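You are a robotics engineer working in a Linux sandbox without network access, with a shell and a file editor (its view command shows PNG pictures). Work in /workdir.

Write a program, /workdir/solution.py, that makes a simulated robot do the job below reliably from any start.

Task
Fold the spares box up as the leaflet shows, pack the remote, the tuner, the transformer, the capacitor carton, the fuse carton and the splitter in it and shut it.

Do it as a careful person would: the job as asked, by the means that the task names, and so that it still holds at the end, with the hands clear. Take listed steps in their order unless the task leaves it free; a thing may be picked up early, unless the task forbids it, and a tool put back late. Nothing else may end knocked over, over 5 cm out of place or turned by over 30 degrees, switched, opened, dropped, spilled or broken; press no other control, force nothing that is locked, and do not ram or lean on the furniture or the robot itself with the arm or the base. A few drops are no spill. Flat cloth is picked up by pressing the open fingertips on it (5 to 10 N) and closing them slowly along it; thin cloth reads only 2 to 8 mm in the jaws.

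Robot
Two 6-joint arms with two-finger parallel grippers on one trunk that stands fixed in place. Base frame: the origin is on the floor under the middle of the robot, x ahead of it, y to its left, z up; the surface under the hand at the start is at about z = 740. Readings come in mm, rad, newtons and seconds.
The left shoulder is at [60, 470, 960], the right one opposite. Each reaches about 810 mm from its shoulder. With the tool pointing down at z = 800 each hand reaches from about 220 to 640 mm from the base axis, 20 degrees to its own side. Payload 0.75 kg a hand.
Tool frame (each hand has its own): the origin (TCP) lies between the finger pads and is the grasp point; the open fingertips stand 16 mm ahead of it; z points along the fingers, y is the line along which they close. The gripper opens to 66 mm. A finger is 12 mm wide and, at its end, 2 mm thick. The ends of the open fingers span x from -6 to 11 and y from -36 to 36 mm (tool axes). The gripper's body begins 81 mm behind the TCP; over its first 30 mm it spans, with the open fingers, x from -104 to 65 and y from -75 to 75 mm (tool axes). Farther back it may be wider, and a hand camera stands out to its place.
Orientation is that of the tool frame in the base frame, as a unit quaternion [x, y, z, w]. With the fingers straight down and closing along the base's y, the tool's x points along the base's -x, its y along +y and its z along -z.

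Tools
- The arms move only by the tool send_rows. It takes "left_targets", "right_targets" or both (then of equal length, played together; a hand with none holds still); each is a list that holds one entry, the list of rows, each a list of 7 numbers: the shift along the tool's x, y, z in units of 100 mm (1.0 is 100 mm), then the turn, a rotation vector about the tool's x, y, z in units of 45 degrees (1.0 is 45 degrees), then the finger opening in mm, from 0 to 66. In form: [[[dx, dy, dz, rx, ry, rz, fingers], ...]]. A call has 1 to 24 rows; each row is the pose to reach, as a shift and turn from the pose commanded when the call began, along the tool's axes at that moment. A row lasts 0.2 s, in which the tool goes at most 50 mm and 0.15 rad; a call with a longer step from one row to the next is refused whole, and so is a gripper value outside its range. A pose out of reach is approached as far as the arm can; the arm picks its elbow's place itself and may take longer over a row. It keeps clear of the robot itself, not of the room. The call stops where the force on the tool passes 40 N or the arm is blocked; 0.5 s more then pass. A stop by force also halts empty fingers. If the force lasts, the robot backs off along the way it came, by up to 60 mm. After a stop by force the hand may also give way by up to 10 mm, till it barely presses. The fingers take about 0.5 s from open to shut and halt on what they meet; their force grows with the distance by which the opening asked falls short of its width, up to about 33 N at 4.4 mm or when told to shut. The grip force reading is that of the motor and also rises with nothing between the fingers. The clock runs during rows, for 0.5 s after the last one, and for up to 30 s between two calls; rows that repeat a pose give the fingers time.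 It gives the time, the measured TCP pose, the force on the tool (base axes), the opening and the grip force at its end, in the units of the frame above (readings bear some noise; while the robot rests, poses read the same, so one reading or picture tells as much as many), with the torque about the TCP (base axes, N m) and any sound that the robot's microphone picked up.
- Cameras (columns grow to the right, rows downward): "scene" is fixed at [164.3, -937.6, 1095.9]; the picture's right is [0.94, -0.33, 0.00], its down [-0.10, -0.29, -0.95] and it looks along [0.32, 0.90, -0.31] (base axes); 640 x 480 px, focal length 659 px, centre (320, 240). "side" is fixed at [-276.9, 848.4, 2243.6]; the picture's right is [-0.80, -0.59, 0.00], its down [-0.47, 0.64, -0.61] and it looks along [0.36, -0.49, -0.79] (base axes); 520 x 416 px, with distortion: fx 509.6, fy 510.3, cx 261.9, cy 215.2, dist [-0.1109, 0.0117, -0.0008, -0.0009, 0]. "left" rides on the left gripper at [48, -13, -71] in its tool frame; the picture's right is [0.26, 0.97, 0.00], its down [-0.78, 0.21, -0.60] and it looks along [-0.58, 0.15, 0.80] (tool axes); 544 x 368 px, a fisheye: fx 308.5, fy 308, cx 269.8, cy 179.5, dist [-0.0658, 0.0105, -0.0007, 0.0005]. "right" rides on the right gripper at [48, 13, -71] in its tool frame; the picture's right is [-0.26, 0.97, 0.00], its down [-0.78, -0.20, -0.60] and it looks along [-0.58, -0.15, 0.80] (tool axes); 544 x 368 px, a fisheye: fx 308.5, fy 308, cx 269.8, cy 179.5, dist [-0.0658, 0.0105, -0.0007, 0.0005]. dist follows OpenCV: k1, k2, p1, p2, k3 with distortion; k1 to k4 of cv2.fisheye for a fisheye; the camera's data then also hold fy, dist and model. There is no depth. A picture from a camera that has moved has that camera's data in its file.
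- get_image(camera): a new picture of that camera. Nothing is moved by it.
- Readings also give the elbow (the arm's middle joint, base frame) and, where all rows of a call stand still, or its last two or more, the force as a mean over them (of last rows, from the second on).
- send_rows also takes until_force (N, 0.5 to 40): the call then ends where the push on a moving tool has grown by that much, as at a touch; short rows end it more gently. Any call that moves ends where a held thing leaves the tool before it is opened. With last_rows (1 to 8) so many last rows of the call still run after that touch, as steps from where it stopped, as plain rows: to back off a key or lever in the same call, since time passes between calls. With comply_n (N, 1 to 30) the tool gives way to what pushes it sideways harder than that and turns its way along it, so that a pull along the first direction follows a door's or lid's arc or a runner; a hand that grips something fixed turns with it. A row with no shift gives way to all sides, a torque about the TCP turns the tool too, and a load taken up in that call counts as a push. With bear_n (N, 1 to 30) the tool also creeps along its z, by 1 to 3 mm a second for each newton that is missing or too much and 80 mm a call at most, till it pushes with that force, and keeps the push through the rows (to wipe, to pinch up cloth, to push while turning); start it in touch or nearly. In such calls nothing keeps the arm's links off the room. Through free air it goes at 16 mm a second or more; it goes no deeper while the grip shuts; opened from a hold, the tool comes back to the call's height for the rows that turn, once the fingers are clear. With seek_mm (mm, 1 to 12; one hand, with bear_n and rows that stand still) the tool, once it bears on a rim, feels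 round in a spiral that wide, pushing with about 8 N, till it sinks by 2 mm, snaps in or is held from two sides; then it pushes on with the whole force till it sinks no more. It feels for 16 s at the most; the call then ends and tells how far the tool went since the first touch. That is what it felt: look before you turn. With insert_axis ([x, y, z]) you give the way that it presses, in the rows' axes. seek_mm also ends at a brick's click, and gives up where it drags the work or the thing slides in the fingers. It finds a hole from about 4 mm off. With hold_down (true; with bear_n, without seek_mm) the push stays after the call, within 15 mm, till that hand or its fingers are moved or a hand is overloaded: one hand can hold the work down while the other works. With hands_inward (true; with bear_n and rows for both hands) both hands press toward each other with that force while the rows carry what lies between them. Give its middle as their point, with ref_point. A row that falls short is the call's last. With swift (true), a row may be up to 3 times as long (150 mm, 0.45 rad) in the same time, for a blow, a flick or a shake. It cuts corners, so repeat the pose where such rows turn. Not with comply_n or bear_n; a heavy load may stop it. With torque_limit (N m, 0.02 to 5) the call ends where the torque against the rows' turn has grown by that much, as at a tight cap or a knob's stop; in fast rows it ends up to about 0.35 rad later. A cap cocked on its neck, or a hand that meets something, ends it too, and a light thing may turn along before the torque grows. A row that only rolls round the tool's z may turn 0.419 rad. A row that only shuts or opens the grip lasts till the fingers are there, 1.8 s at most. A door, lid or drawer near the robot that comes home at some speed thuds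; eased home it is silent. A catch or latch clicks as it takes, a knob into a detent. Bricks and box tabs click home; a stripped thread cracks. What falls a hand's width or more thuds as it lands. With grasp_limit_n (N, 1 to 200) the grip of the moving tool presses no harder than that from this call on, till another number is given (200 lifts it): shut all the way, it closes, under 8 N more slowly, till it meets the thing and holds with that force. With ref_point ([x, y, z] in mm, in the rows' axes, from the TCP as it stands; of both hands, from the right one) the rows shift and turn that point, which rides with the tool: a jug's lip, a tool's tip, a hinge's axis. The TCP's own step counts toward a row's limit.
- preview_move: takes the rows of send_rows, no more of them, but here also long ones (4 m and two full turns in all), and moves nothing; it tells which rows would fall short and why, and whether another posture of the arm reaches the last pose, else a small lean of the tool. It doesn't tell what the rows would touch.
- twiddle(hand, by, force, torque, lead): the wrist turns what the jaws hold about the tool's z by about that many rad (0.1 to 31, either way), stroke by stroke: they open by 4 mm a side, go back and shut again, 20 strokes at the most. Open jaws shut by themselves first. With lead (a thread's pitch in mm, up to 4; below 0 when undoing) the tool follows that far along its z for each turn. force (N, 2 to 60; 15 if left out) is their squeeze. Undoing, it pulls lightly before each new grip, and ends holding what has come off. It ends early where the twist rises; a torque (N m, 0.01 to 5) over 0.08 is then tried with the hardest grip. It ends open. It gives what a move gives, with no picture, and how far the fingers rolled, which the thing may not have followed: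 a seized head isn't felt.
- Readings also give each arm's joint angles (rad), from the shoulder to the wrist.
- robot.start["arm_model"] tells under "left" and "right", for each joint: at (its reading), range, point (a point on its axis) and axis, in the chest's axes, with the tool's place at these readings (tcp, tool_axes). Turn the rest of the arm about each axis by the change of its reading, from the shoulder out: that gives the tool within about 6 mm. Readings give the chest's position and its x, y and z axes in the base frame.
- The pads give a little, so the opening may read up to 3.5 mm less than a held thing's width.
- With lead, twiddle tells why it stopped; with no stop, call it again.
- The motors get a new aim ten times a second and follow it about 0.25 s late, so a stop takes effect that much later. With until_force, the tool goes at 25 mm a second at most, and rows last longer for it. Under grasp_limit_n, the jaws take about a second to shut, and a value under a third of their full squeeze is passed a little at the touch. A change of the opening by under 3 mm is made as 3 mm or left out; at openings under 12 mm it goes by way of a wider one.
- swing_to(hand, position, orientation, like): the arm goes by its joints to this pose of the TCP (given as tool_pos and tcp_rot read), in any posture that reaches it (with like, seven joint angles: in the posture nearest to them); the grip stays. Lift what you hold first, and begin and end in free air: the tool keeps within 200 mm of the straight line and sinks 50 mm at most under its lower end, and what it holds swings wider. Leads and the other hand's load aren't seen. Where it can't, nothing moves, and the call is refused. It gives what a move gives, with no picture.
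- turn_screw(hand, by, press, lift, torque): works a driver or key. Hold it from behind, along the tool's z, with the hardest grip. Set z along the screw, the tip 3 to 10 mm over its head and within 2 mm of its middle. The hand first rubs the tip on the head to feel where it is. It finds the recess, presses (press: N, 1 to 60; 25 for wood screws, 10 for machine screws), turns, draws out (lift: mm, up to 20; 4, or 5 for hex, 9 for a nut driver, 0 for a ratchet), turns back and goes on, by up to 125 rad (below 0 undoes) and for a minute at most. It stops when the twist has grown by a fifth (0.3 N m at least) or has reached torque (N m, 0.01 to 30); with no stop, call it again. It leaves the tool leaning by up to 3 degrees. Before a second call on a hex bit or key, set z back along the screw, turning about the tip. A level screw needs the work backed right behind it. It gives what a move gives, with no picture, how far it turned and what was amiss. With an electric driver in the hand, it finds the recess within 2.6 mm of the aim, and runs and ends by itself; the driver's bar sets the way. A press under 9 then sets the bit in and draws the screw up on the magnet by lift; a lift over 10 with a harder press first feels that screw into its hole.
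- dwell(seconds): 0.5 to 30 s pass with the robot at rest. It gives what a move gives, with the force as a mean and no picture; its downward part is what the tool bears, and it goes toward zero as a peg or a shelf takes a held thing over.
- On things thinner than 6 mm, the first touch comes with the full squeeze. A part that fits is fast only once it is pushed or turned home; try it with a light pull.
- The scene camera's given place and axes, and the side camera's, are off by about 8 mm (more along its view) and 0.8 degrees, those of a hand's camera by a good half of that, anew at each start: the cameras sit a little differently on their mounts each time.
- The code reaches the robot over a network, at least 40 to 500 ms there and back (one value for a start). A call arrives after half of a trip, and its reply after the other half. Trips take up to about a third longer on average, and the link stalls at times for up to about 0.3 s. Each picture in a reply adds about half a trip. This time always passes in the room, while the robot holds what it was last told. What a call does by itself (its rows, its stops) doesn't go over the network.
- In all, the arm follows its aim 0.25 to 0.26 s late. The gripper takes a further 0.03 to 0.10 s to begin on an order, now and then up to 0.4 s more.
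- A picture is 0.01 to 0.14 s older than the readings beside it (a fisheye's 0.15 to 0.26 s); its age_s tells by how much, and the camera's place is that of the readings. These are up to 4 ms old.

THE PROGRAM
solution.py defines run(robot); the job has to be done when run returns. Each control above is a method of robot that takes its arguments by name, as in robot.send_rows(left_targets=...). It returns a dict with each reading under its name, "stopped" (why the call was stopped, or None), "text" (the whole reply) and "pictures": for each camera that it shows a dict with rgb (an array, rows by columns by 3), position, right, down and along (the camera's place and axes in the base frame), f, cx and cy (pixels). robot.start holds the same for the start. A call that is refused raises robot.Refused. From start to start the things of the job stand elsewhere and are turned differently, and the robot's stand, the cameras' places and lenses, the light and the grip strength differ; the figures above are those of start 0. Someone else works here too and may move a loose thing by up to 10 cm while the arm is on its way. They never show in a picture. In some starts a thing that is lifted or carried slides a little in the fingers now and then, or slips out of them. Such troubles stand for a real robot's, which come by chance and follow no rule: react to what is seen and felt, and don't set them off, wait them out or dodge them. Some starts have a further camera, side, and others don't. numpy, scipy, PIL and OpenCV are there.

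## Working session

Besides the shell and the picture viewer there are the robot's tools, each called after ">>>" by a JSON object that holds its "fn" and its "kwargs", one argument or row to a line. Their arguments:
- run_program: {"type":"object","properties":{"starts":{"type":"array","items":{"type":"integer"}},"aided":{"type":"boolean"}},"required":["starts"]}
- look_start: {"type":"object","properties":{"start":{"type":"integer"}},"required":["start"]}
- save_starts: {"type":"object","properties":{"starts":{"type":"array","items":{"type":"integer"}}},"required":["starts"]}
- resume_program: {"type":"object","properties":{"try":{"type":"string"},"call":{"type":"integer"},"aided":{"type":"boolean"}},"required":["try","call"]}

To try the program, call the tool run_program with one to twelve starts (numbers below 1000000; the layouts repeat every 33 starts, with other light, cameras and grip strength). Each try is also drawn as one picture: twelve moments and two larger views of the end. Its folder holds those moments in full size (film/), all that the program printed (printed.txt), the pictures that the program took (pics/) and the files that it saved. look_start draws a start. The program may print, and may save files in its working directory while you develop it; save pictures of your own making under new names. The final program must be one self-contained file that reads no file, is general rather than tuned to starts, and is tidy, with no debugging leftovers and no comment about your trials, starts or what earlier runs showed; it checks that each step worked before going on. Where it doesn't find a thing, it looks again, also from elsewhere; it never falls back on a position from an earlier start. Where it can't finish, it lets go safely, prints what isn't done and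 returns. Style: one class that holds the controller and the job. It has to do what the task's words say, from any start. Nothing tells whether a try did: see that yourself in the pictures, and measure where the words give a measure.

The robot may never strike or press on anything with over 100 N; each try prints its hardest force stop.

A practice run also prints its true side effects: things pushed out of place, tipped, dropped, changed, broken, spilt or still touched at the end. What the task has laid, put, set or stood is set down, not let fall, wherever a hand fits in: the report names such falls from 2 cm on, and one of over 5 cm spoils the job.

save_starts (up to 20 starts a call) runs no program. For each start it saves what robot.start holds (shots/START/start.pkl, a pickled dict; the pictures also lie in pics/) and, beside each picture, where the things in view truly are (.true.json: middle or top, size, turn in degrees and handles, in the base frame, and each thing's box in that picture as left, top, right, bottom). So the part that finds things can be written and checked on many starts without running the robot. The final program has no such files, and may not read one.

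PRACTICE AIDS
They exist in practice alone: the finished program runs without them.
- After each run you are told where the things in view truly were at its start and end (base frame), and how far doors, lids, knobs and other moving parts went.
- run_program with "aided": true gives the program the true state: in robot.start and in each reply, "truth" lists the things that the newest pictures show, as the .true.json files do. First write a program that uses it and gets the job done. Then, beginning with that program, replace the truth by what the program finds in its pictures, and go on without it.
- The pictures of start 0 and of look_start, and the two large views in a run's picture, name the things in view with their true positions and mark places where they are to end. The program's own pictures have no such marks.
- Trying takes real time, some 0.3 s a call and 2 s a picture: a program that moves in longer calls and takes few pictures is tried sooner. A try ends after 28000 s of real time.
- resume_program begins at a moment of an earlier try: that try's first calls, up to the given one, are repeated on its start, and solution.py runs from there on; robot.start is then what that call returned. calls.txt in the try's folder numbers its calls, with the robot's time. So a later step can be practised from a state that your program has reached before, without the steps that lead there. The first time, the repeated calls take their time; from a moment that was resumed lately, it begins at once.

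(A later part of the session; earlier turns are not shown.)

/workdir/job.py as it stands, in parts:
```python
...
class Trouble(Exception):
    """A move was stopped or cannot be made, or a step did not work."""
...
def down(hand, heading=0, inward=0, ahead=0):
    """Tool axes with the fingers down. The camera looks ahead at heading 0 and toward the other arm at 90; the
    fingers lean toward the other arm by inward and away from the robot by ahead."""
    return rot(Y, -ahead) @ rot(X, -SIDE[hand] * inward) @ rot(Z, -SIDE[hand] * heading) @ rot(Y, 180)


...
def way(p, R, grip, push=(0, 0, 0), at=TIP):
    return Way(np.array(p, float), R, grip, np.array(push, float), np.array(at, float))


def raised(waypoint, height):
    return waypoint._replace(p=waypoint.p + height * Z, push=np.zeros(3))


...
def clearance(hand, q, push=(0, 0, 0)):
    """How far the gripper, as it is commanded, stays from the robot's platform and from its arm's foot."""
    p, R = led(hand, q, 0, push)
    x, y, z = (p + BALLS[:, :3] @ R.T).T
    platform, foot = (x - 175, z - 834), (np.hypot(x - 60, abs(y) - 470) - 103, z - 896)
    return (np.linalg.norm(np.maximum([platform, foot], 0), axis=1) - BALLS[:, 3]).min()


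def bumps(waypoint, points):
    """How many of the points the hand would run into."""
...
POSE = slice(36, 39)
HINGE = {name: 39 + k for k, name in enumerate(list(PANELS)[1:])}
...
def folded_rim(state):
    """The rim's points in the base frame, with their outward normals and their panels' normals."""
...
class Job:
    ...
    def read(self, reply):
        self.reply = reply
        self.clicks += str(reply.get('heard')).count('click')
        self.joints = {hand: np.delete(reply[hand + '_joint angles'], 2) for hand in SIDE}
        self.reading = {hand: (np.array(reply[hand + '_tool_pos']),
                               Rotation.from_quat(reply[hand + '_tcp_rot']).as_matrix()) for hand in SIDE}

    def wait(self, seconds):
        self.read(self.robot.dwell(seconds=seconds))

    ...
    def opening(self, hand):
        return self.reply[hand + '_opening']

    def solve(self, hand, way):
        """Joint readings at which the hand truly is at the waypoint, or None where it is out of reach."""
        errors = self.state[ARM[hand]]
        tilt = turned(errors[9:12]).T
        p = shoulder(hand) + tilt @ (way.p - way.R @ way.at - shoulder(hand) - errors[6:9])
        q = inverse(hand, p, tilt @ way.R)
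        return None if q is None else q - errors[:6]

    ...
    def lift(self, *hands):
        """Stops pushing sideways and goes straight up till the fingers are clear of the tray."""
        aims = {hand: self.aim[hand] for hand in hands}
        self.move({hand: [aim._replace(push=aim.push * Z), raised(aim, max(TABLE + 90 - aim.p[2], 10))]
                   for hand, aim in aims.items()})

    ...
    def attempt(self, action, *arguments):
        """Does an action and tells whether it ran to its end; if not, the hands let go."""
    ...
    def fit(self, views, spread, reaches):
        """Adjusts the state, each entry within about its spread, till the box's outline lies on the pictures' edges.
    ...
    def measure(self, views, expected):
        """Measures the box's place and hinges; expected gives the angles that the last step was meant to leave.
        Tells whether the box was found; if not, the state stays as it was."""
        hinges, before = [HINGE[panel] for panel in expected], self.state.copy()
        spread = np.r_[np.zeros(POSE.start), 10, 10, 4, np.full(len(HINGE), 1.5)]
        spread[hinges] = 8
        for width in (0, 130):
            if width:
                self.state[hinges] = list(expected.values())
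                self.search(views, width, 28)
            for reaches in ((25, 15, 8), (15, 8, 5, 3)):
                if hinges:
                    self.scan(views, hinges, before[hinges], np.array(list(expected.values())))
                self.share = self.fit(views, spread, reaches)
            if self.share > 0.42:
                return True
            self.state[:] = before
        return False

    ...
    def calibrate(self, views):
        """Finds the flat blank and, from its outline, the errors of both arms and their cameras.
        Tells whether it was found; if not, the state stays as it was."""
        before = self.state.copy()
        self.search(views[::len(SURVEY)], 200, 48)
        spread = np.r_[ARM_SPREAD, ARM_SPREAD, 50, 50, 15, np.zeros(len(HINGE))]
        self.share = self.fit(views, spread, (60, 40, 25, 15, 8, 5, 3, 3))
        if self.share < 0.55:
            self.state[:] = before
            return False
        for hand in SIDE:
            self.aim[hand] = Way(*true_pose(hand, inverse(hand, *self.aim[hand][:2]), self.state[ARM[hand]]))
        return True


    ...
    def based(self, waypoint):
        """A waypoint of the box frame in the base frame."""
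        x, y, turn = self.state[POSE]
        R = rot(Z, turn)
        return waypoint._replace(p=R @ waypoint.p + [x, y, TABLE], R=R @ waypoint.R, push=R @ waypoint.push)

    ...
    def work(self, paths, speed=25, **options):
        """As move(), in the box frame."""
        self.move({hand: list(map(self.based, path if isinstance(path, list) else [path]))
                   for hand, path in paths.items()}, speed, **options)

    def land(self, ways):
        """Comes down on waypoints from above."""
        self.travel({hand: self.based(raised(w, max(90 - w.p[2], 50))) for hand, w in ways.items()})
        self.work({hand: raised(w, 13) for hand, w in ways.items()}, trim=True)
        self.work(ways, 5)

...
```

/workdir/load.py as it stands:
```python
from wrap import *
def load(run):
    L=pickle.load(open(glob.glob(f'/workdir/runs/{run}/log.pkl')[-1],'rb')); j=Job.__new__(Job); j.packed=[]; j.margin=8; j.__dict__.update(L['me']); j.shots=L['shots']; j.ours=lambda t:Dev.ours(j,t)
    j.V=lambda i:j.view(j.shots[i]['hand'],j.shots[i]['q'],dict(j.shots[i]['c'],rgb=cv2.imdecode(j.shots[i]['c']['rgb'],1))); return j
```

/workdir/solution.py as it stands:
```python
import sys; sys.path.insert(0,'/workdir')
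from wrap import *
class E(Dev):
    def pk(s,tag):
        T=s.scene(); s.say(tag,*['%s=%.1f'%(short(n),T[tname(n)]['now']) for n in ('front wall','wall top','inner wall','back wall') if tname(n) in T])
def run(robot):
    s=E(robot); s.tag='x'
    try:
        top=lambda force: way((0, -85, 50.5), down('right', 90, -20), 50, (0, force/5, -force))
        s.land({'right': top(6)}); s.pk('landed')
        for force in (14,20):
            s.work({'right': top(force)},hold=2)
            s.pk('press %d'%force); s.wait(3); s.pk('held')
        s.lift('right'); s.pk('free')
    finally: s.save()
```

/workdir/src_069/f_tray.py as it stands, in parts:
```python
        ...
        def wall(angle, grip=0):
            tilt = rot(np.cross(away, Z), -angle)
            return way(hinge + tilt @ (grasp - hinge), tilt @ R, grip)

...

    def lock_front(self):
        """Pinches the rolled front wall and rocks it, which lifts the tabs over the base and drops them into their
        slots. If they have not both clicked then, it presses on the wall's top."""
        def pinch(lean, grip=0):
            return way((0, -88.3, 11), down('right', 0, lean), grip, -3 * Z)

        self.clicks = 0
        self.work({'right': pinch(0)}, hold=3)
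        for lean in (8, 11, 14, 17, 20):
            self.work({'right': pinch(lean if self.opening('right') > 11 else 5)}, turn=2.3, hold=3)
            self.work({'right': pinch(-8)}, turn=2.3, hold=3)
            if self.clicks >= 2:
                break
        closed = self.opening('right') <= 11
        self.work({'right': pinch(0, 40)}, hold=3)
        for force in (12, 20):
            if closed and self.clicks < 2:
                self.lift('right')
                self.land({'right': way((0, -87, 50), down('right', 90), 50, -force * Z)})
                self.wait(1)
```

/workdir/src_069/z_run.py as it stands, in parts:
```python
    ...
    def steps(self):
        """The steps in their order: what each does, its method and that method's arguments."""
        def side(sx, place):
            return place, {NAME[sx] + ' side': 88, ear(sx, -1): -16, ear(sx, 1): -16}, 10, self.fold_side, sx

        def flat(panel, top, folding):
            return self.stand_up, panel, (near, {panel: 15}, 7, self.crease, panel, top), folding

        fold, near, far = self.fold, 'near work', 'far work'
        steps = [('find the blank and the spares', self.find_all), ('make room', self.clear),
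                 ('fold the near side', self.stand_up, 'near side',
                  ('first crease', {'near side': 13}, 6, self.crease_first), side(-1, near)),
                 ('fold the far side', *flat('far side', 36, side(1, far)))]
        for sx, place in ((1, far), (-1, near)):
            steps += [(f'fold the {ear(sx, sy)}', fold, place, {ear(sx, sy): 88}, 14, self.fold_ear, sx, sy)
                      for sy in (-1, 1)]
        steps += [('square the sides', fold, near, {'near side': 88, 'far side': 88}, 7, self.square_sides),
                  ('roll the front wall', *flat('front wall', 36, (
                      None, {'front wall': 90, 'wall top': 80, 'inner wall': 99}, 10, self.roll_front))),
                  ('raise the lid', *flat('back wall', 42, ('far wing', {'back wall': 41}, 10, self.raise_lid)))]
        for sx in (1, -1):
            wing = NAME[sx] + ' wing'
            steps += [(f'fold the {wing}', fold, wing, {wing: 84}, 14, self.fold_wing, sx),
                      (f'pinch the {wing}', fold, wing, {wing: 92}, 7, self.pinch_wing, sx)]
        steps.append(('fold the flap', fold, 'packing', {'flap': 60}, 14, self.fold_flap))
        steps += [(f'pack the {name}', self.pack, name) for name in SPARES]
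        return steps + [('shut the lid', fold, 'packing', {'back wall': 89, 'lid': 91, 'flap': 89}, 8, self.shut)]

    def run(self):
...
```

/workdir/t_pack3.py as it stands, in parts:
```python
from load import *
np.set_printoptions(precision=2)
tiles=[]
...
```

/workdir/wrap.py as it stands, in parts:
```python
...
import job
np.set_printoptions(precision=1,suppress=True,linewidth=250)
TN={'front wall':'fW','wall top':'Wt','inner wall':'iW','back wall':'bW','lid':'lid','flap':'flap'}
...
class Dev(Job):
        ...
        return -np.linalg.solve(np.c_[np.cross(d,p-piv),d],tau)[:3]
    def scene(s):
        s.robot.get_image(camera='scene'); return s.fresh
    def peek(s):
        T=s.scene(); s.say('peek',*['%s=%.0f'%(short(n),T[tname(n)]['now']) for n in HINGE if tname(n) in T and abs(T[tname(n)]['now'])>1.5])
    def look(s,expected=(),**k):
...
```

```bash
cd /workdir && python - <<'EOF'
p='src/f_tray.py'; s=open(p).read()
a=s.index("    def lock_front(self)")
s=s[:a]+'''    def lock_front(self):
        """Pinches the rolled front wall and rocks it, which lifts the tabs over the base and drops them into their
        slots."""
        def pinch(lean, grip=0):
            return way((0, -88.3, 11), down('right', 0, lean), grip, -3 * Z)

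        self.work({'right': pinch(0)}, hold=3)
        for lean in (8, 11, 14, 17, 20):
            self.work({'right': pinch(lean if self.opening('right') > 11 else 5)}, turn=2.3, hold=3)
            self.work({'right': pinch(-8)}, turn=2.3, hold=3)
            if self.clicks >= 2:
                break
        self.work({'right': pinch(0, 40)}, hold=3)

    def press_tabs(self):
        """Presses the tabs all the way into their slots, with fingertips that lean so as to bear on the inner wall."""
        def press(y):
            top = way((0, y, 50.5), down('right', 90, -20), 50, (0, 4, -21))
            self.land({'right': top._replace(push=0.3 * top.push)})
            self.work({'right': top})
            self.wait(8)
            self.peek()  # DEV
            self.lift('right')

        for y in (-85, -83, -87):
            pressed = self.attempt(press, y)
            self.look({'wall top': 86, 'inner wall': 93})
            if pressed and self.clicks >= 2:
                return
        raise Trouble('the tabs do not click home')
'''
open(p,'w').write(s)
p='src/z_run.py'; s=open(p).read()
s=s.replace('''                  ('raise the lid', *flat(''','''                  ('press the tabs home', self.press_tabs),
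                  ('raise the lid', *flat(''')
s=s.replace('''        return steps + [('shut the lid', fold, 'packing', {'back wall': 89, 'lid': 91, 'flap': 89}, 8, self.shut)]
''','''        return steps + [('press the tabs again', self.press_tabs),
                        ('shut the lid', fold, 'packing', {'back wall': 89, 'lid': 91, 'flap': 89}, 8, self.shut)]
''')
open(p,'w').write(s)
EOF
./build; python chk.py; python dry2.py 057_start8 068_start60; cat > t_press.py <<'EOF'
from load import *
j=load('069_start87')
for pose in ((386,-50,-3),(370,-30,0),(400,-45,5),(355,-60,-6),(362,-15,-5)):
    j.state[POSE]=pose
    w=j.based(way((0,-85,50.5),down('right',90,-20),50,(0,4,-21))); q=j.solve('right',w); q2=j.solve('right',raised(w,50))
    print(pose,q.round(2),q2.round(2),'clear %.0f'%clearance('right',q,w.push))
for h,a in (('back wall',41),('lid',0),('flap',60)): j.state[HINGE[h]]=a
print(bumps(w,folded_rim(j.state)[0]),[bumps(raised(w,d),folded_rim(j.state)[0]) for d in (5,20,50)])
EOF
sed -i 's/precision=1/precision=2/' wrap.py; python t_press.py; sed -i 's/precision=2/precision=1/' wrap.py
```

```text
undefined grip top
undefined force top
undefined attrs {'trace', 'peek'}
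unused ['__init__']
long []
8 t=1195 calls 558 q4 0.32 [] costs rem1l tun2r tra2l cap11r cap14r fus1r spl1r
27 t=1234 calls 582 q4 0.29 [] costs fus28r spl0r rem1l tun1r tra2l cap2r fus1r
(386, -50, -3) [ 0.91  0.79  1.24 -0.18  1.38 -0.58] [ 0.91  0.72  1.21 -0.18  1.5  -0.6 ] clear 126
(370, -30, 0) [ 0.95  0.82  1.2  -0.18  1.41 -0.59] [ 0.95  0.74  1.16 -0.18  1.51 -0.61] clear 113
(400, -45, 5) [ 0.89  0.84  1.15 -0.22  1.4  -0.73] [ 0.89  0.77  1.11 -0.22  1.51 -0.76] clear 144
(355, -60, -6) [ 0.94  0.71  1.41 -0.16  1.32 -0.49] [ 0.94  0.63  1.37 -0.15  1.43 -0.51] clear 97
(362, -15, -5) [ 0.98  0.84  1.15 -0.15  1.45 -0.49] [ 0.98  0.77  1.11 -0.14  1.56 -0.51] clear 103
0 [np.int64(0), np.int64(0), np.int64(0)]
```

```bash
cd /workdir && sed -i 's/self\.share/share/g' src/c_vision.py && python - <<'EOF'
p='wrap.py'; s=open(p).read()
s=s.replace("    def scene(s):\n        s.robot.get_image","    def fit(s,*a):\n        s.share=super().fit(*a); return s.share\n    def scene(s):\n        s.robot.get_image",1)
open(p,'w').write(s)
p='src/c_vision.py'; s=open(p).read()
s=s.replace('''        share = self.fit(views, spread, (60, 40, 25, 15, 8, 5, 3, 3))
        if share < 0.55:
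''','''        if self.fit(views, spread, (60, 40, 25, 15, 8, 5, 3, 3)) < 0.55:
''')
s=s.rstrip('\n')+'\n'
open(p,'w').write(s)
EOF
./build; python chk.py; sed -n '1,/def roll_front/p' src/f_tray.py; grep -n "share" job.py | head -20
```

```text
undefined grip top
undefined force top
undefined attrs {'trace', 'peek'}
unused ['__init__']
long []

    # ------------------------------------------------------------ folding the tray

    def crease_first(self):
        """Gives the near side a first bend: it is held down while the blank is lifted by its far edge."""
        hinge, R = np.array([-116.5, 0, CARD / 2]), down('right', 90, 36, -5)
        stretch = max(self.state[POSE][0] - 400, 0)
        y = -20 - 1.5 * stretch

        def edge(angle, squeeze=8, press=0, gap=0):
            tilt = rot(Y, -angle)
            return way(hinge + tilt @ [281 + gap, y, -CARD / 2], rot(Y, -angle / 2) @ R, 66,
                       tilt @ [-squeeze, 0, -press], jaw(R, 1))

        holder = pin('left', -129, y, 20, 20 + 0.3 * stretch, -12)
        self.land({'left': holder, 'right': edge(0, 0, 4, 6)})
        self.work({'right': [edge(0, 0, 4), edge(0, 8, 4)]}, 4)
        self.work({'right': [edge(angle) for angle in (0, 1, 3, *range(6, 43, 6))], 'left': holder}, 35)
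        self.wait(5)
        self.peek()  # DEV
        self.work({'right': [edge(angle, 3 + angle / 9) for angle in (36, 30, 24, 18, 12, 8, 4)],
                   'left': [holder._replace(push=-force * Z) for force in (16, 12, 8, 5, 3)]}, 35)
        self.work({'right': edge(3, 0, gap=12)}, 8)
        self.lift(*SIDE)

    def crease(self, panel, top):
        """Gives a flat panel a first bend: it is held down while the box is tilted to top by its near side."""
        _, away, distance, _ = PANELS[panel]
        hand = 'right' if away[1] > 0 else 'left'
        hinge, R = away * distance + Z * CARD / 2, down(hand, 90, 45 if away[1] else 38)
        grasp = np.array([-116.5 - 24 * cos(self.angle('near side')), 25 * SIDE[hand], 24])

        def wall(angle, grip=0):
            tilt = rot(np.cross(away, Z), -angle)
            return way(hinge + tilt @ (grasp - hinge), tilt @ R, grip)

        x, y, _ = away * (distance + 20.5) + (20 * X if away[1] else -30 * Y)
        self.land({hand: wall(0, 40), OTHER[hand]: pin(OTHER[hand], x, y, 18, 35)})
        self.work({hand: wall(0)}, hold=3)
        path = [wall(angle) for angle in np.linspace(0, top, 5)]
        self.work({hand: path}, 15)
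        self.wait(4)
        self.lift(OTHER[hand])
        self.work({hand: path[::-1]}, 15)
        self.work({hand: wall(0, 30)}, hold=2)
        self.lift(hand)

    def fold_side(self, sx):
        """Hooks a finger under a side and bends it far over, so that it springs back to upright."""
        hand, floor, y = ('right', 2, -50) if sx > 0 else ('left', 4, 50)

        def arc(angle, force=0):
            R = down(hand, 90, 35, -4.5) if sx > 0 else down(
                hand, 90, np.interp(angle, [55, 95], [10, 20]), np.interp(angle, [20, 45], [-1.5, 4.5]))
            along, inward = np.array([[sx * cos(angle), 0, sin(angle)], [-sx * sin(angle), 0, cos(angle)]])
            p = np.array([sx * 116.5, y, CARD / 2]) - inward * CARD / 2
            if angle > 100:
                push = force * unit(inward - Z * np.interp(angle, [125, 145], [0, 1]))
                return way(p + 37 * along, R, 66, push, jaw(R, sx))
            p += 48 * along
            depth = min(np.interp(angle, [60, 100], [16, 11]), p[2] - floor)
            return way(p - depth * np.array([0.17 * sx, 0, 1]), R, 66, -force * sx * X, jaw(R, sx))

        holder, first = pin(OTHER[hand], 0, -1.3 * y, 22), self.angle(NAME[sx] + ' side')
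        self.land({hand: arc(0)._replace(p=np.array([sx * (123 + 48 * cos(first)), y, floor])), OTHER[hand]: holder})
        rise = [(first, first, first + 10, first + 20, first + 28), *after(first + 30, (55, 70), (85, 95), (108, 120))]
        force = self.bend(hand, holder, arc, [*rise, (135,)], 6, 12)
        self.bend(hand, holder, arc, [(150,)] * 9, force + 3, 22, 1)
        self.work({hand: [arc(130), arc(110), arc(95), arc(95)._replace(p=np.array([sx * 135, y, 45]))],
                   OTHER[hand]: holder._replace(push=-15 * Z)}, 12)
        self.lift(*SIDE)

    def fold_ear(self, sx, sy):
        """Sweeps an ear far round into the tray, so that it springs back to square."""
        hand, top = ('left', 155) if sy > 0 else ('right', 150)
        hinge = np.array([sx * 116.5, sy * 88.3, 0])

        def arc(angle, force=0, gap=0):
            lean = np.interp(angle, [-45, 0, 90], [40, 35, 20]) if sx > 0 else 15
            R = (rot(Y, sx * np.interp(angle, [-30, 30, 130], [2 - 2 * sx, 4, -4]))
                 @ down(hand, 90 - sx * max(angle, 0) / 4) @ rot(Y, -lean))
            at = jaw(R, sx, 0)
            along, outward = np.array([[-sx * sin(angle), sy * cos(angle), 0], [sx * cos(angle), sy * sin(angle), 0]])
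            p = hinge + (44.5 - 1.5 * sy) * along + (14 + 9 * abs(sin(angle))) * Z
            finger = (FINGER * [1, np.sign(at[1]), 1] - at) @ R.T + p
            p += outward * (CARD / 2 + gap - ((finger - hinge) @ outward)[finger[:, 2] <= 40].min())
            return way(p, R, 66, -force * outward, at)

        holder, first = pin(OTHER[hand], -25 * sx, -70 * sy, 18), min(self.angle(ear(sx, sy)) - 7, 50)
        self.land({hand: arc(first, gap=8), OTHER[hand]: holder})
        sweep = [(*np.arange(first, 45, 15), max(first, 45)), (60, 75, 90, 105), (120, 135), (top,)]
        self.bend(hand, holder, arc, sweep, 1.5, 4)
        self.wait(3)
        self.work({hand: [arc(top - 20), arc(top - 45), arc(top - 70), raised(arc(top - 70, gap=4), 60)]}, 12)
        self.lift(OTHER[hand])

    def square_sides(self):
        """Pushes both sides upright."""
        def sides(x, force=0):
            R = {hand: down(hand, 90, 15, -5 * (hand == 'left')) for hand in SIDE}
            return {hand: way((-s * x, 30 * s, 30), R[hand], 66, (s * force, 0, 0), jaw(R[hand], -s))
                    for hand, s in SIDE.items()}

        self.land(sides(138))
        self.work(sides(116, 3), 6, hold=3)
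        self.work(sides(135))
        self.lift(*SIDE)

    def roll_front(self):
228:def top_of(name, pose, share=1):
229:    """Points all over a spare's top at pose, or over that share of its length and width."""
230:    points = grid(*(np.linspace(-size, size, size // 6) * share / 2 for size in SPARES[name][:2])).reshape(-1, 3)
469:        shares = np.linspace(0, 1, int(max(abs(b - a).max() for a, b in ends.values()) / 0.12) + 2)[1:-1]
474:            for u in shares:
588:        Gives the share of the outline that is found in its place."""
648:                share = self.fit(views, spread, reaches)
649:            if share > 0.42:
701:        """For each point, the shares of the views that show mat and a thing there, and its mean tint."""
```

```bash
cd /workdir && grep -v '# DEV' job.py > solution.py && python -c "
import ast;s=open('solution.py').read();ast.parse(s);print(len(s.splitlines()),'lines',max(map(len,s.splitlines())),'cols', 'trace' in s, 'peek' in s, 'open(' in s)" && rm -rf src_075 && cp -r src src_075 && cp solution.py final_075.py; python dry2.py 057_start8
```

```text
1441 lines 120 cols False False False
8 t=1195 calls 558 q4 0.32 [] costs rem1l tun2r tra2l cap11r cap14r fus1r spl1r
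```

>>> {"fn": "run_program", "kwargs": {
  "starts": [94,95,96,97,98,99,100,101,102,103,104,105],
  "aided": false
}}

```text
start 94: the program ran to its end; ended at 1407 s after 678 calls; force stops 0; side effects: none; picture: runs/075_start94/film.png
truly, at the start (base frame, mm): spares box middle [333.0, -90.0, 741.0], turned 24.0 degrees; remote middle [261.0, 415.0, 749.0], turned -130.0 degrees; spares box inside top [333.0, -89.0, 743.0], turned 24.0 degrees; tuner middle [350.0, -372.0, 748.0], turned -6.0 degrees; transformer middle [458.0, 336.0, 756.0], turned 57.0 degrees; capacitor carton middle [359.0, -472.0, 755.0], turned 73.0 degrees; fuse carton middle [216.0, -357.0, 751.0], turned -151.0 degrees; splitter middle [271.0, -443.0, 750.0], turned 12.0 degrees; reflector screen middle [370.0, -563.0, 785.0], turned -90.0 degrees; spares box back wall middle [286.0, 15.0, 741.0], turned to -0.0 degrees (shut 90.0, open 0.0); spares box right back ear middle [414.0, 73.0, 741.0], turned to 0.0 degrees (shut 90.0, open 0.0); spares box right side middle [462.0, -32.0, 741.0], turned to 0.0 degrees (shut 90.0, open 0.0); spares box lid middle [241.0, 116.0, 741.0], turned to -0.0 degrees (shut 90.0, open 0.0); spares box right lid wing middle [358.0, 173.0, 741.0], turned to 0.0 degrees (shut 90.0, open 0.0); spares box inner wall middle [403.0, -245.0, 741.0], turned to -0.0 degrees (shut 90.0, open 0.0); spares box wall top middle [392.0, -221.0, 741.0], turned to -0.0 degrees (shut 90.0, open 0.0)
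truly, at the end (base frame, mm): spares box middle [369.0, -46.0, 741.0], turned -1.0 degrees; remote middle [371.0, 14.0, 752.0], turned -92.0 degrees; spares box inside top [369.0, -45.0, 743.0], turned -1.0 degrees; tuner middle [434.0, -45.0, 751.0], turned 1.0 degrees; transformer middle [295.0, -41.0, 759.0], turned -1.0 degrees; capacitor carton middle [358.0, -35.0, 758.0], turned -180.0 degrees; fuse carton middle [331.0, -91.0, 754.0], turned 179.0 degrees; splitter middle [401.0, -94.0, 753.0], turned -2.0 degrees; spares box wall top middle [367.0, -135.0, 789.0], turned to 92.4 degrees (shut 90.0, open 0.0); spares box front wall middle [367.0, -138.0, 766.0], turned to 89.4 degrees (shut 90.0, open 0.0); spares box inner wall middle [367.0, -131.0, 766.0], turned to 86.7 degrees (shut 90.0, open 0.0); spares box lid flap middle [367.0, -126.0, 766.0], turned to 85.8 degrees (shut 90.0, open 0.0); spares box left front ear middle [280.0, -133.0, 765.0], turned to 89.6 degrees (shut 90.0, open 0.0); spares box back wall middle [372.0, 46.0, 766.0], turned to 87.4 degrees (shut 90.0, open 0.0); spares box right front ear middle [455.0, -137.0, 766.0], turned to 89.6 degrees (shut 90.0, open 0.0); spares box lid middle [370.0, -39.0, 788.0], turned to 93.8 degrees (shut 90.0, open 0.0)
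truly, parts that move: spares box back wall turns from 90 (shut) to 0 (open) degrees: -0 at the start, -0.2 to 90.5 on the way, 87.4 at the end; spares box right back ear turns from 90 (shut) to 0 (open) degrees: 0 at the start, -25.8 to 154.6 on the way, 90 at the end; spares box right side turns from 90 (shut) to 0 (open) degrees: 0 at the start, 0 to 145.3 on the way, 89.5 at the end; spares box lid turns from 90 (shut) to 0 (open) degrees: -0 at the start, -5.2 to 93.8 on the way, 93.8 at the end; spares box right lid wing turns from 90 (shut) to 0 (open) degrees: 0 at the start, 0 to 153.1 on the way, 91.2 at the end; spares box inner wall turns from 90 (shut) to 0 (open) degrees: -0 at the start, -0 to 108.7 on the way, 86.7 at the end; spares box wall top turns from 90 (shut) to 0 (open) degrees: -0 at the start, -0.2 to 97.2 on the way, 92.4 at the end; spares box left front ear turns from 90 (shut) to 0 (open) degrees: -0 at the start, -54.5 to 149.6 on the way, 89.6 at the end
The spares box is folded, packed and shut.

start 95: the program ran to its end; ended at 1508 s after 770 calls; force stops 0; side effects: none; picture: runs/075_start95/film.png
truly, at the start (base frame, mm): spares box middle [407.0, -203.0, 741.0], turned 18.0 degrees; remote middle [311.0, 240.0, 749.0], turned -51.0 degrees; spares box inside top [406.0, -202.0, 743.0], turned 18.0 degrees; tuner middle [568.0, -569.0, 748.0], turned -103.0 degrees; transformer middle [432.0, 199.0, 756.0], turned 160.0 degrees; capacitor carton middle [503.0, -433.0, 755.0], turned -169.0 degrees; fuse carton middle [324.0, -492.0, 751.0], turned -46.0 degrees; splitter middle [450.0, -552.0, 750.0], turned -173.0 degrees; spares box left lid wing middle [213.0, -24.0, 741.0], turned to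 0.0 degrees (shut 90.0, open 0.0); spares box lid middle [338.0, 12.0, 741.0], turned to 0.0 degrees (shut 90.0, open 0.0); spares box left back ear middle [238.0, -136.0, 741.0], turned to 0.0 degrees (shut 90.0, open 0.0); spares box back wall middle [371.0, -93.0, 741.0], turned to -0.0 degrees (shut 90.0, open 0.0); spares box lid flap middle [306.0, 114.0, 741.0], turned to 0.0 degrees (shut 90.0, open 0.0); spares box left front ear middle [308.0, -358.0, 741.0], turned to -0.0 degrees (shut 90.0, open 0.0); spares box left side middle [272.0, -246.0, 741.0], turned to 0.0 degrees (shut 90.0, open 0.0); spares box right lid wing middle [462.0, 55.0, 741.0], turned to 0.0 degrees (shut 90.0, open 0.0)
truly, at the end (base frame, mm): spares box middle [371.0, -37.0, 741.0], turned -1.0 degrees; remote middle [370.0, 21.0, 752.0], turned -91.0 degrees; spares box inside top [371.0, -35.0, 743.0], turned -1.0 degrees; tuner middle [431.0, -39.0, 751.0], turned 180.0 degrees; transformer middle [295.0, -35.0, 759.0], turned 179.0 degrees; capacitor carton middle [362.0, -31.0, 758.0], turned 176.0 degrees; fuse carton middle [333.0, -82.0, 754.0], turned 0.0 degrees; splitter middle [406.0, -85.0, 753.0], turned 177.0 degrees; spares box wall top middle [369.0, -125.0, 789.0], turned to 92.1 degrees (shut 90.0, open 0.0); spares box front wall middle [369.0, -129.0, 766.0], turned to 89.4 degrees (shut 90.0, open 0.0); spares box inner wall middle [369.0, -122.0, 766.0], turned to 87.1 degrees (shut 90.0, open 0.0); spares box lid flap middle [369.0, -118.0, 764.0], turned to 87.2 degrees (shut 90.0, open 0.0); spares box left front ear middle [282.0, -124.0, 765.0], turned to 89.6 degrees (shut 90.0, open 0.0); spares box right front ear middle [457.0, -127.0, 766.0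], turned to 89.6 degrees (shut 90.0, open 0.0); spares box back wall middle [372.0, 55.0, 766.0], turned to 89.1 degrees (shut 90.0, open 0.0); spares box lid middle [371.0, -31.0, 786.0], turned to 92.9 degrees (shut 90.0, open 0.0)
truly, parts that move: spares box left lid wing turns from 90 (shut) to 0 (open) degrees: 0 at the start, -0.5 to 154.7 on the way, 91.9 at the end; spares box lid turns from 90 (shut) to 0 (open) degrees: 0 at the start, -5.8 to 92.9 on the way, 92.9 at the end; spares box left back ear turns from 90 (shut) to 0 (open) degrees: 0 at the start, -25.4 to 155.1 on the way, 89.5 at the end; spares box back wall turns from 90 (shut) to 0 (open) degrees: -0 at the start, -0.3 to 90.5 on the way, 89.1 at the end; spares box lid flap turns from 90 (shut) to 0 (open) degrees: 0 at the start, -17.2 to 119.1 on the way, 87.2 at the end; spares box left front ear turns from 90 (shut) to 0 (open) degrees: -0 at the start, -25.4 to 148.5 on the way, 89.6 at the end; spares box left side turns from 90 (shut) to 0 (open) degrees: 0 at the start, 0 to 145.3 on the way, 90.4 at the end; spares box right lid wing turns from 90 (shut) to 0 (open) degrees: 0 at the start, 0 to 153.6 on the way, 91.3 at the end
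The spares box is folded, packed and shut.

start 96: the program ran to its end; ended at 1435 s after 769 calls; force stops 0; side effects: none; picture: runs/075_start96/film.png
truly, at the start (base frame, mm): spares box middle [364.0, -224.0, 741.0], turned 6.0 degrees; remote middle [274.0, 259.0, 749.0], turned -52.0 degrees; spares box inside top [363.0, -223.0, 743.0], turned 6.0 degrees; tuner middle [373.0, -571.0, 748.0], turned -151.0 degrees; transformer middle [390.0, 178.0, 756.0], turned -126.0 degrees; capacitor carton middle [292.0, -620.0, 755.0], turned 59.0 degrees; fuse carton middle [303.0, -501.0, 751.0], turned 174.0 degrees; splitter middle [439.0, -474.0, 750.0], turned 29.0 degrees; spares box lid middle [340.0, 1.0, 741.0], turned to 0.0 degrees (shut 90.0, open 0.0); spares box left lid wing middle [210.0, -9.0, 741.0], turned to 0.0 degrees (shut 90.0, open 0.0); spares box back wall middle [352.0, -109.0, 741.0], turned to -0.0 degrees (shut 90.0, open 0.0); spares box left back ear middle [212.0, -124.0, 741.0], turned to 0.0 degrees (shut 90.0, open 0.0); spares box lid flap middle [329.0, 106.0, 741.0], turned to 0.0 degrees (shut 90.0, open 0.0); spares box right lid wing middle [470.0, 18.0, 741.0], turned to 0.0 degrees (shut 90.0, open 0.0); spares box inner wall middle [381.0, -393.0, 741.0], turned to 0.0 degrees (shut 90.0, open 0.0); spares box left side middle [224.0, -239.0, 741.0], turned to 0.0 degrees (shut 90.0, open 0.0)
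truly, at the end (base frame, mm): spares box middle [372.0, -39.0, 741.0], turned -1.0 degrees; remote middle [372.0, 20.0, 764.0], turned 92.0 degrees; tuner middle [431.0, -41.0, 751.0], turned -180.0 degrees; transformer middle [303.0, -36.0, 759.0], turned 88.0 degrees; capacitor carton middle [366.0, -34.0, 758.0], turned 175.0 degrees; fuse carton middle [336.0, -85.0, 754.0], turned 178.0 degrees; splitter middle [401.0, -86.0, 753.0], turned 0.0 degrees; spares box wall top middle [370.0, -128.0, 789.0], turned to 92.3 degrees (shut 90.0, open 0.0); spares box front wall middle [369.0, -131.0, 766.0], turned to 89.4 degrees (shut 90.0, open 0.0); spares box inner wall middle [370.0, -124.0, 766.0], turned to 86.8 degrees (shut 90.0, open 0.0); spares box lid flap middle [370.0, -119.0, 766.0], turned to 85.9 degrees (shut 90.0, open 0.0); spares box left front ear middle [282.0, -126.0, 765.0], turned to 89.6 degrees (shut 90.0, open 0.0); spares box back wall middle [374.0, 53.0, 766.0], turned to 87.5 degrees (shut 90.0, open 0.0); spares box lid middle [372.0, -32.0, 788.0], turned to 93.8 degrees (shut 90.0, open 0.0); spares box left back ear middle [284.0, 51.0, 765.0], turned to 89.4 degrees (shut 90.0, open 0.0); spares box right back ear middle [464.0, 47.0, 766.0], turned to 89.4 degrees (shut 90.0, open 0.0)
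truly, parts that move: spares box lid turns from 90 (shut) to 0 (open) degrees: 0 at the start, -5.6 to 93.8 on the way, 93.8 at the end; spares box left lid wing turns from 90 (shut) to 0 (open) degrees: 0 at the start, -0.7 to 154.1 on the way, 91.5 at the end; spares box back wall turns from 90 (shut) to 0 (open) degrees: -0 at the start, -0.4 to 90.5 on the way, 87.5 at the end; spares box left back ear turns from 90 (shut) to 0 (open) degrees: 0 at the start, -38.9 to 158.3 on the way, 89.4 at the end; spares box lid flap turns from 90 (shut) to 0 (open) degrees: 0 at the start, -17.3 to 124.3 on the way, 85.9 at the end; spares box right lid wing turns from 90 (shut) to 0 (open) degrees: 0 at the start, 0 to 155 on the way, 92.2 at the end; spares box inner wall turns from 90 (shut) to 0 (open) degrees: 0 at the start, 0 to 109.4 on the way, 86.8 at the end; spares box left side turns from 90 (shut) to 0 (open) degrees: 0 at the start, 0 to 149.5 on the way, 90.2 at the end
The spares box is folded, packed and shut.

start 97: the program ran to its end; ended at 1263 s after 740 calls; force stops 0; side effects: none; picture: runs/075_start97/film.png
truly, at the start (base frame, mm): spares box middle [357.0, -119.0, 741.0], turned -17.0 degrees; remote middle [414.0, 305.0, 749.0], turned -98.0 degrees; spares box inside top [358.0, -118.0, 743.0], turned -17.0 degrees; tuner middle [447.0, -365.0, 748.0], turned -132.0 degrees; transformer middle [343.0, 387.0, 756.0], turned -63.0 degrees; capacitor carton middle [346.0, -432.0, 755.0], turned -155.0 degrees; fuse carton middle [362.0, -517.0, 751.0], turned 133.0 degrees; splitter middle [219.0, -353.0, 750.0], turned -44.0 degrees; spares box left back ear middle [256.0, 31.0, 741.0], turned to 0.0 degrees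 (shut 90.0, open 0.0); spares box back wall middle [391.0, -8.0, 741.0], turned to -0.0 degrees (shut 90.0, open 0.0); spares box left side middle [223.0, -79.0, 741.0], turned to 0.0 degrees (shut 90.0, open 0.0); spares box left lid wing middle [298.0, 138.0, 741.0], turned to 0.0 degrees (shut 90.0, open 0.0); spares box right front ear middle [458.0, -272.0, 741.0], turned to -0.0 degrees (shut 90.0, open 0.0); spares box inner wall middle [309.0, -282.0, 741.0], turned to 0.0 degrees (shut 90.0, open 0.0); spares box wall top middle [316.0, -256.0, 741.0], turned to -0.0 degrees (shut 90.0, open 0.0); spares box lid middle [422.0, 97.0, 741.0], turned to 0.0 degrees (shut 90.0, open 0.0)
truly, at the end (base frame, mm): spares box middle [365.0, -42.0, 741.0], turned -1.0 degrees; remote middle [368.0, 16.0, 752.0], turned -90.0 degrees; spares box inside top [365.0, -41.0, 743.0], turned -1.0 degrees; tuner middle [427.0, -44.0, 751.0], turned 179.0 degrees; transformer middle [288.0, -38.0, 759.0], turned -2.0 degrees; capacitor carton middle [356.0, -38.0, 758.0], turned 176.0 degrees; fuse carton middle [329.0, -88.0, 754.0], turned 177.0 degrees; splitter middle [397.0, -90.0, 753.0], turned -2.0 degrees; spares box wall top middle [363.0, -131.0, 789.0], turned to 92.4 degrees (shut 90.0, open 0.0); spares box front wall middle [363.0, -134.0, 766.0], turned to 89.4 degrees (shut 90.0, open 0.0); spares box inner wall middle [363.0, -127.0, 766.0], turned to 86.8 degrees (shut 90.0, open 0.0); spares box lid flap middle [363.0, -123.0, 764.0], turned to 86.3 degrees (shut 90.0, open 0.0); spares box left front ear middle [276.0, -128.0, 766.0], turned to 89.6 degrees (shut 90.0, open 0.0); spares box right front ear middle [450.0, -133.0, 766.0], turned to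 89.6 degrees (shut 90.0, open 0.0); spares box back wall middle [368.0, 50.0, 766.0], turned to 88.2 degrees (shut 90.0, open 0.0); spares box lid middle [365.0, -36.0, 787.0], turned to 93.5 degrees (shut 90.0, open 0.0)
truly, parts that move: spares box left back ear turns from 90 (shut) to 0 (open) degrees: 0 at the start, -27.9 to 155.1 on the way, 89.5 at the end; spares box back wall turns from 90 (shut) to 0 (open) degrees: -0 at the start, -0.1 to 90.5 on the way, 88.2 at the end; spares box left side turns from 90 (shut) to 0 (open) degrees: 0 at the start, 0 to 146.7 on the way, 90 at the end; spares box left lid wing turns from 90 (shut) to 0 (open) degrees: 0 at the start, 0 to 152.7 on the way, 90.7 at the end; spares box right front ear turns from 90 (shut) to 0 (open) degrees: -0 at the start, -27.9 to 146.9 on the way, 89.6 at the end; spares box inner wall turns from 90 (shut) to 0 (open) degrees: 0 at the start, 0 to 110.1 on the way, 86.8 at the end; spares box wall top turns from 90 (shut) to 0 (open) degrees: -0 at the start, -0.1 to 92.5 on the way, 92.4 at the end; spares box lid turns from 90 (shut) to 0 (open) degrees: 0 at the start, -5.9 to 93.5 on the way, 93.5 at the end
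The spares box is folded, packed and shut.

start 98: the program ran to its end; ended at 1449 s after 734 calls; force stops 1, the hardest at 40 N; side effects: none; picture: runs/075_start98/film.png
truly, at the start (base frame, mm): spares box middle [403.0, -108.0, 741.0], turned -3.0 degrees; remote middle [340.0, 299.0, 749.0], turned 82.0 degrees; spares box inside top [403.0, -106.0, 743.0], turned -3.0 degrees; tuner middle [609.0, -361.0, 748.0], turned -133.0 degrees; transformer middle [437.0, 369.0, 756.0], turned 85.0 degrees; capacitor carton middle [343.0, -519.0, 755.0], turned 60.0 degrees; fuse carton middle [460.0, -436.0, 751.0], turned -11.0 degrees; splitter middle [562.0, -467.0, 750.0], turned -137.0 degrees; spares box left back ear middle [269.0, 15.0, 741.0], turned to 0.0 degrees (shut 90.0, open 0.0); spares box left side middle [262.0, -100.0, 741.0], turned to 0.0 degrees (shut 90.0, open 0.0); reflector screen middle [470.0, -613.0, 785.0], turned -90.0 degrees; spares box inner wall middle [393.0, -278.0, 741.0], turned to 0.0 degrees (shut 90.0, open 0.0); spares box back wall middle [409.0, 8.0, 741.0], turned to -0.0 degrees (shut 90.0, open 0.0); spares box wall top middle [394.0, -251.0, 741.0], turned to -0.0 degrees (shut 90.0, open 0.0); spares box left lid wing middle [285.0, 129.0, 741.0], turned to 0.0 degrees (shut 90.0, open 0.0); spares box front wall middle [396.0, -224.0, 741.0], turned to -0.0 degrees (shut 90.0, open 0.0)
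truly, at the end (base frame, mm): spares box middle [393.0, -36.0, 741.0], turned -1.0 degrees; remote middle [396.0, 25.0, 752.0], turned 90.0 degrees; spares box inside top [393.0, -34.0, 743.0], turned -1.0 degrees; tuner middle [450.0, -35.0, 751.0], turned -179.0 degrees; transformer middle [320.0, -32.0, 759.0], turned 179.0 degrees; capacitor carton middle [383.0, -28.0, 758.0], turned 176.0 degrees; fuse carton middle [356.0, -81.0, 754.0], turned 0.0 degrees; splitter middle [424.0, -81.0, 753.0], turned 179.0 degrees; spares box wall top middle [392.0, -125.0, 789.0], turned to 93.9 degrees (shut 90.0, open 0.0); spares box front wall middle [392.0, -128.0, 766.0], turned to 89.4 degrees (shut 90.0, open 0.0); spares box inner wall middle [392.0, -121.0, 766.0], turned to 85.2 degrees (shut 90.0, open 0.0); spares box lid flap middle [392.0, -116.0, 763.0], turned to 85.0 degrees (shut 90.0, open 0.0); spares box left front ear middle [305.0, -123.0, 766.0], turned to 89.6 degrees (shut 90.0, open 0.0); spares box right front ear middle [480.0, -126.0, 766.0], turned to 89.6 degrees (shut 90.0, open 0.0); spares box back wall middle [394.0, 57.0, 766.0], turned to 87.5 degrees (shut 90.0, open 0.0); spares box lid middle [393.0, -29.0, 786.0], turned to 94.6 degrees (shut 90.0, open 0.0)
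truly, parts that move: spares box left back ear turns from 90 (shut) to 0 (open) degrees: 0 at the start, -28.3 to 154.1 on the way, 89.4 at the end; spares box left side turns from 90 (shut) to 0 (open) degrees: 0 at the start, 0 to 146.9 on the way, 89.9 at the end; spares box inner wall turns from 90 (shut) to 0 (open) degrees: 0 at the start, 0 to 107.7 on the way, 85.2 at the end; spares box back wall turns from 90 (shut) to 0 (open) degrees: -0 at the start, -0 to 90.5 on the way, 87.5 at the end; spares box wall top turns from 90 (shut) to 0 (open) degrees: -0 at the start, -0.2 to 95.5 on the way, 93.9 at the end; spares box left lid wing turns from 90 (shut) to 0 (open) degrees: 0 at the start, -0.2 to 155.9 on the way, 92.5 at the end; spares box front wall turns from 90 (shut) to 0 (open) degrees: -0 at the start, -0 to 90.6 on the way, 89.4 at the end; spares box left front ear turns from 90 (shut) to 0 (open) degrees: -0 at the start, -28.4 to 152.1 on the way, 89.6 at the end
The spares box is folded, packed and shut.

start 99: the program ran to its end; ended at 1410 s after 770 calls; force stops 0; side effects: none; picture: runs/075_start99/film.png
truly, at the start (base frame, mm): spares box middle [394.0, -49.0, 741.0], turned -6.0 degrees; remote middle [394.0, 402.0, 749.0], turned -175.0 degrees; spares box inside top [394.0, -47.0, 743.0], turned -6.0 degrees; tuner middle [415.0, -426.0, 748.0], turned -163.0 degrees; transformer middle [597.0, 379.0, 756.0], turned -124.0 degrees; capacitor carton middle [445.0, -330.0, 755.0], turned 98.0 degrees; fuse carton middle [555.0, -458.0, 751.0], turned -68.0 degrees; splitter middle [327.0, -318.0, 750.0], turned 14.0 degrees; spares box back wall middle [406.0, 66.0, 741.0], turned to -0.0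 degrees (shut 90.0, open 0.0); spares box left back ear middle [266.0, 80.0, 741.0], turned to 0.0 degrees (shut 90.0, open 0.0); spares box left side middle [254.0, -34.0, 741.0], turned to 0.0 degrees (shut 90.0, open 0.0); spares box lid middle [417.0, 176.0, 741.0], turned to 0.0 degrees (shut 90.0, open 0.0); spares box left lid wing middle [287.0, 193.0, 741.0], turned to 0.0 degrees (shut 90.0, open 0.0); spares box inner wall middle [376.0, -218.0, 741.0], turned to 0.0 degrees (shut 90.0, open 0.0); spares box right back ear middle [545.0, 51.0, 741.0], turned to 0.0 degrees (shut 90.0, open 0.0); spares box wall top middle [379.0, -191.0, 741.0], turned to -0.0 degrees (shut 90.0, open 0.0)
truly, at the end (base frame, mm): spares box middle [389.0, -43.0, 741.0], turned -1.0 degrees; remote middle [388.0, 16.0, 752.0], turned -92.0 degrees; spares box inside top [389.0, -41.0, 743.0], turned -1.0 degrees; tuner middle [446.0, -44.0, 751.0], turned 178.0 degrees; transformer middle [316.0, -37.0, 759.0], turned 180.0 degrees; capacitor carton middle [380.0, -38.0, 758.0], turned -4.0 degrees; fuse carton middle [352.0, -87.0, 754.0], turned -1.0 degrees; splitter middle [421.0, -89.0, 753.0], turned -1.0 degrees; spares box wall top middle [387.0, -131.0, 789.0], turned to 90.6 degrees (shut 90.0, open 0.0); spares box front wall middle [387.0, -134.0, 766.0], turned to 89.4 degrees (shut 90.0, open 0.0); spares box inner wall middle [387.0, -127.0, 766.0], turned to 88.6 degrees (shut 90.0, open 0.0); spares box lid flap middle [387.0, -124.0, 764.0], turned to 88.2 degrees (shut 90.0, open 0.0); spares box left front ear middle [300.0, -129.0, 766.0], turned to 89.6 degrees (shut 90.0, open 0.0); spares box right front ear middle [475.0, -133.0, 766.0], turned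 to 89.6 degrees (shut 90.0, open 0.0); spares box back wall middle [392.0, 49.0, 766.0], turned to 90.0 degrees (shut 90.0, open 0.0); spares box lid middle [389.0, -38.0, 786.0], turned to 92.0 degrees (shut 90.0, open 0.0)
truly, parts that move: spares box back wall turns from 90 (shut) to 0 (open) degrees: -0 at the start, -0.5 to 90.5 on the way, 90 at the end; spares box left back ear turns from 90 (shut) to 0 (open) degrees: 0 at the start, -23.7 to 155.3 on the way, 89.6 at the end; spares box left side turns from 90 (shut) to 0 (open) degrees: 0 at the start, 0 to 144.6 on the way, 89.3 at the end; spares box lid turns from 90 (shut) to 0 (open) degrees: 0 at the start, -8.9 to 92 on the way, 92 at the end; spares box left lid wing turns from 90 (shut) to 0 (open) degrees: 0 at the start, 0 to 159.7 on the way, 94.6 at the end; spares box inner wall turns from 90 (shut) to 0 (open) degrees: 0 at the start, 0 to 109.9 on the way, 88.6 at the end; spares box right back ear turns from 90 (shut) to 0 (open) degrees: 0 at the start, -21.9 to 156 on the way, 90 at the end; spares box wall top turns from 90 (shut) to 0 (open) degrees: -0 at the start, -1.1 to 96.6 on the way, 90.6 at the end
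The spares box is folded, packed and shut.

start 100: the program ran to its end; ended at 1467 s after 725 calls; force stops 0; side effects: none; picture: runs/075_start100/film.png
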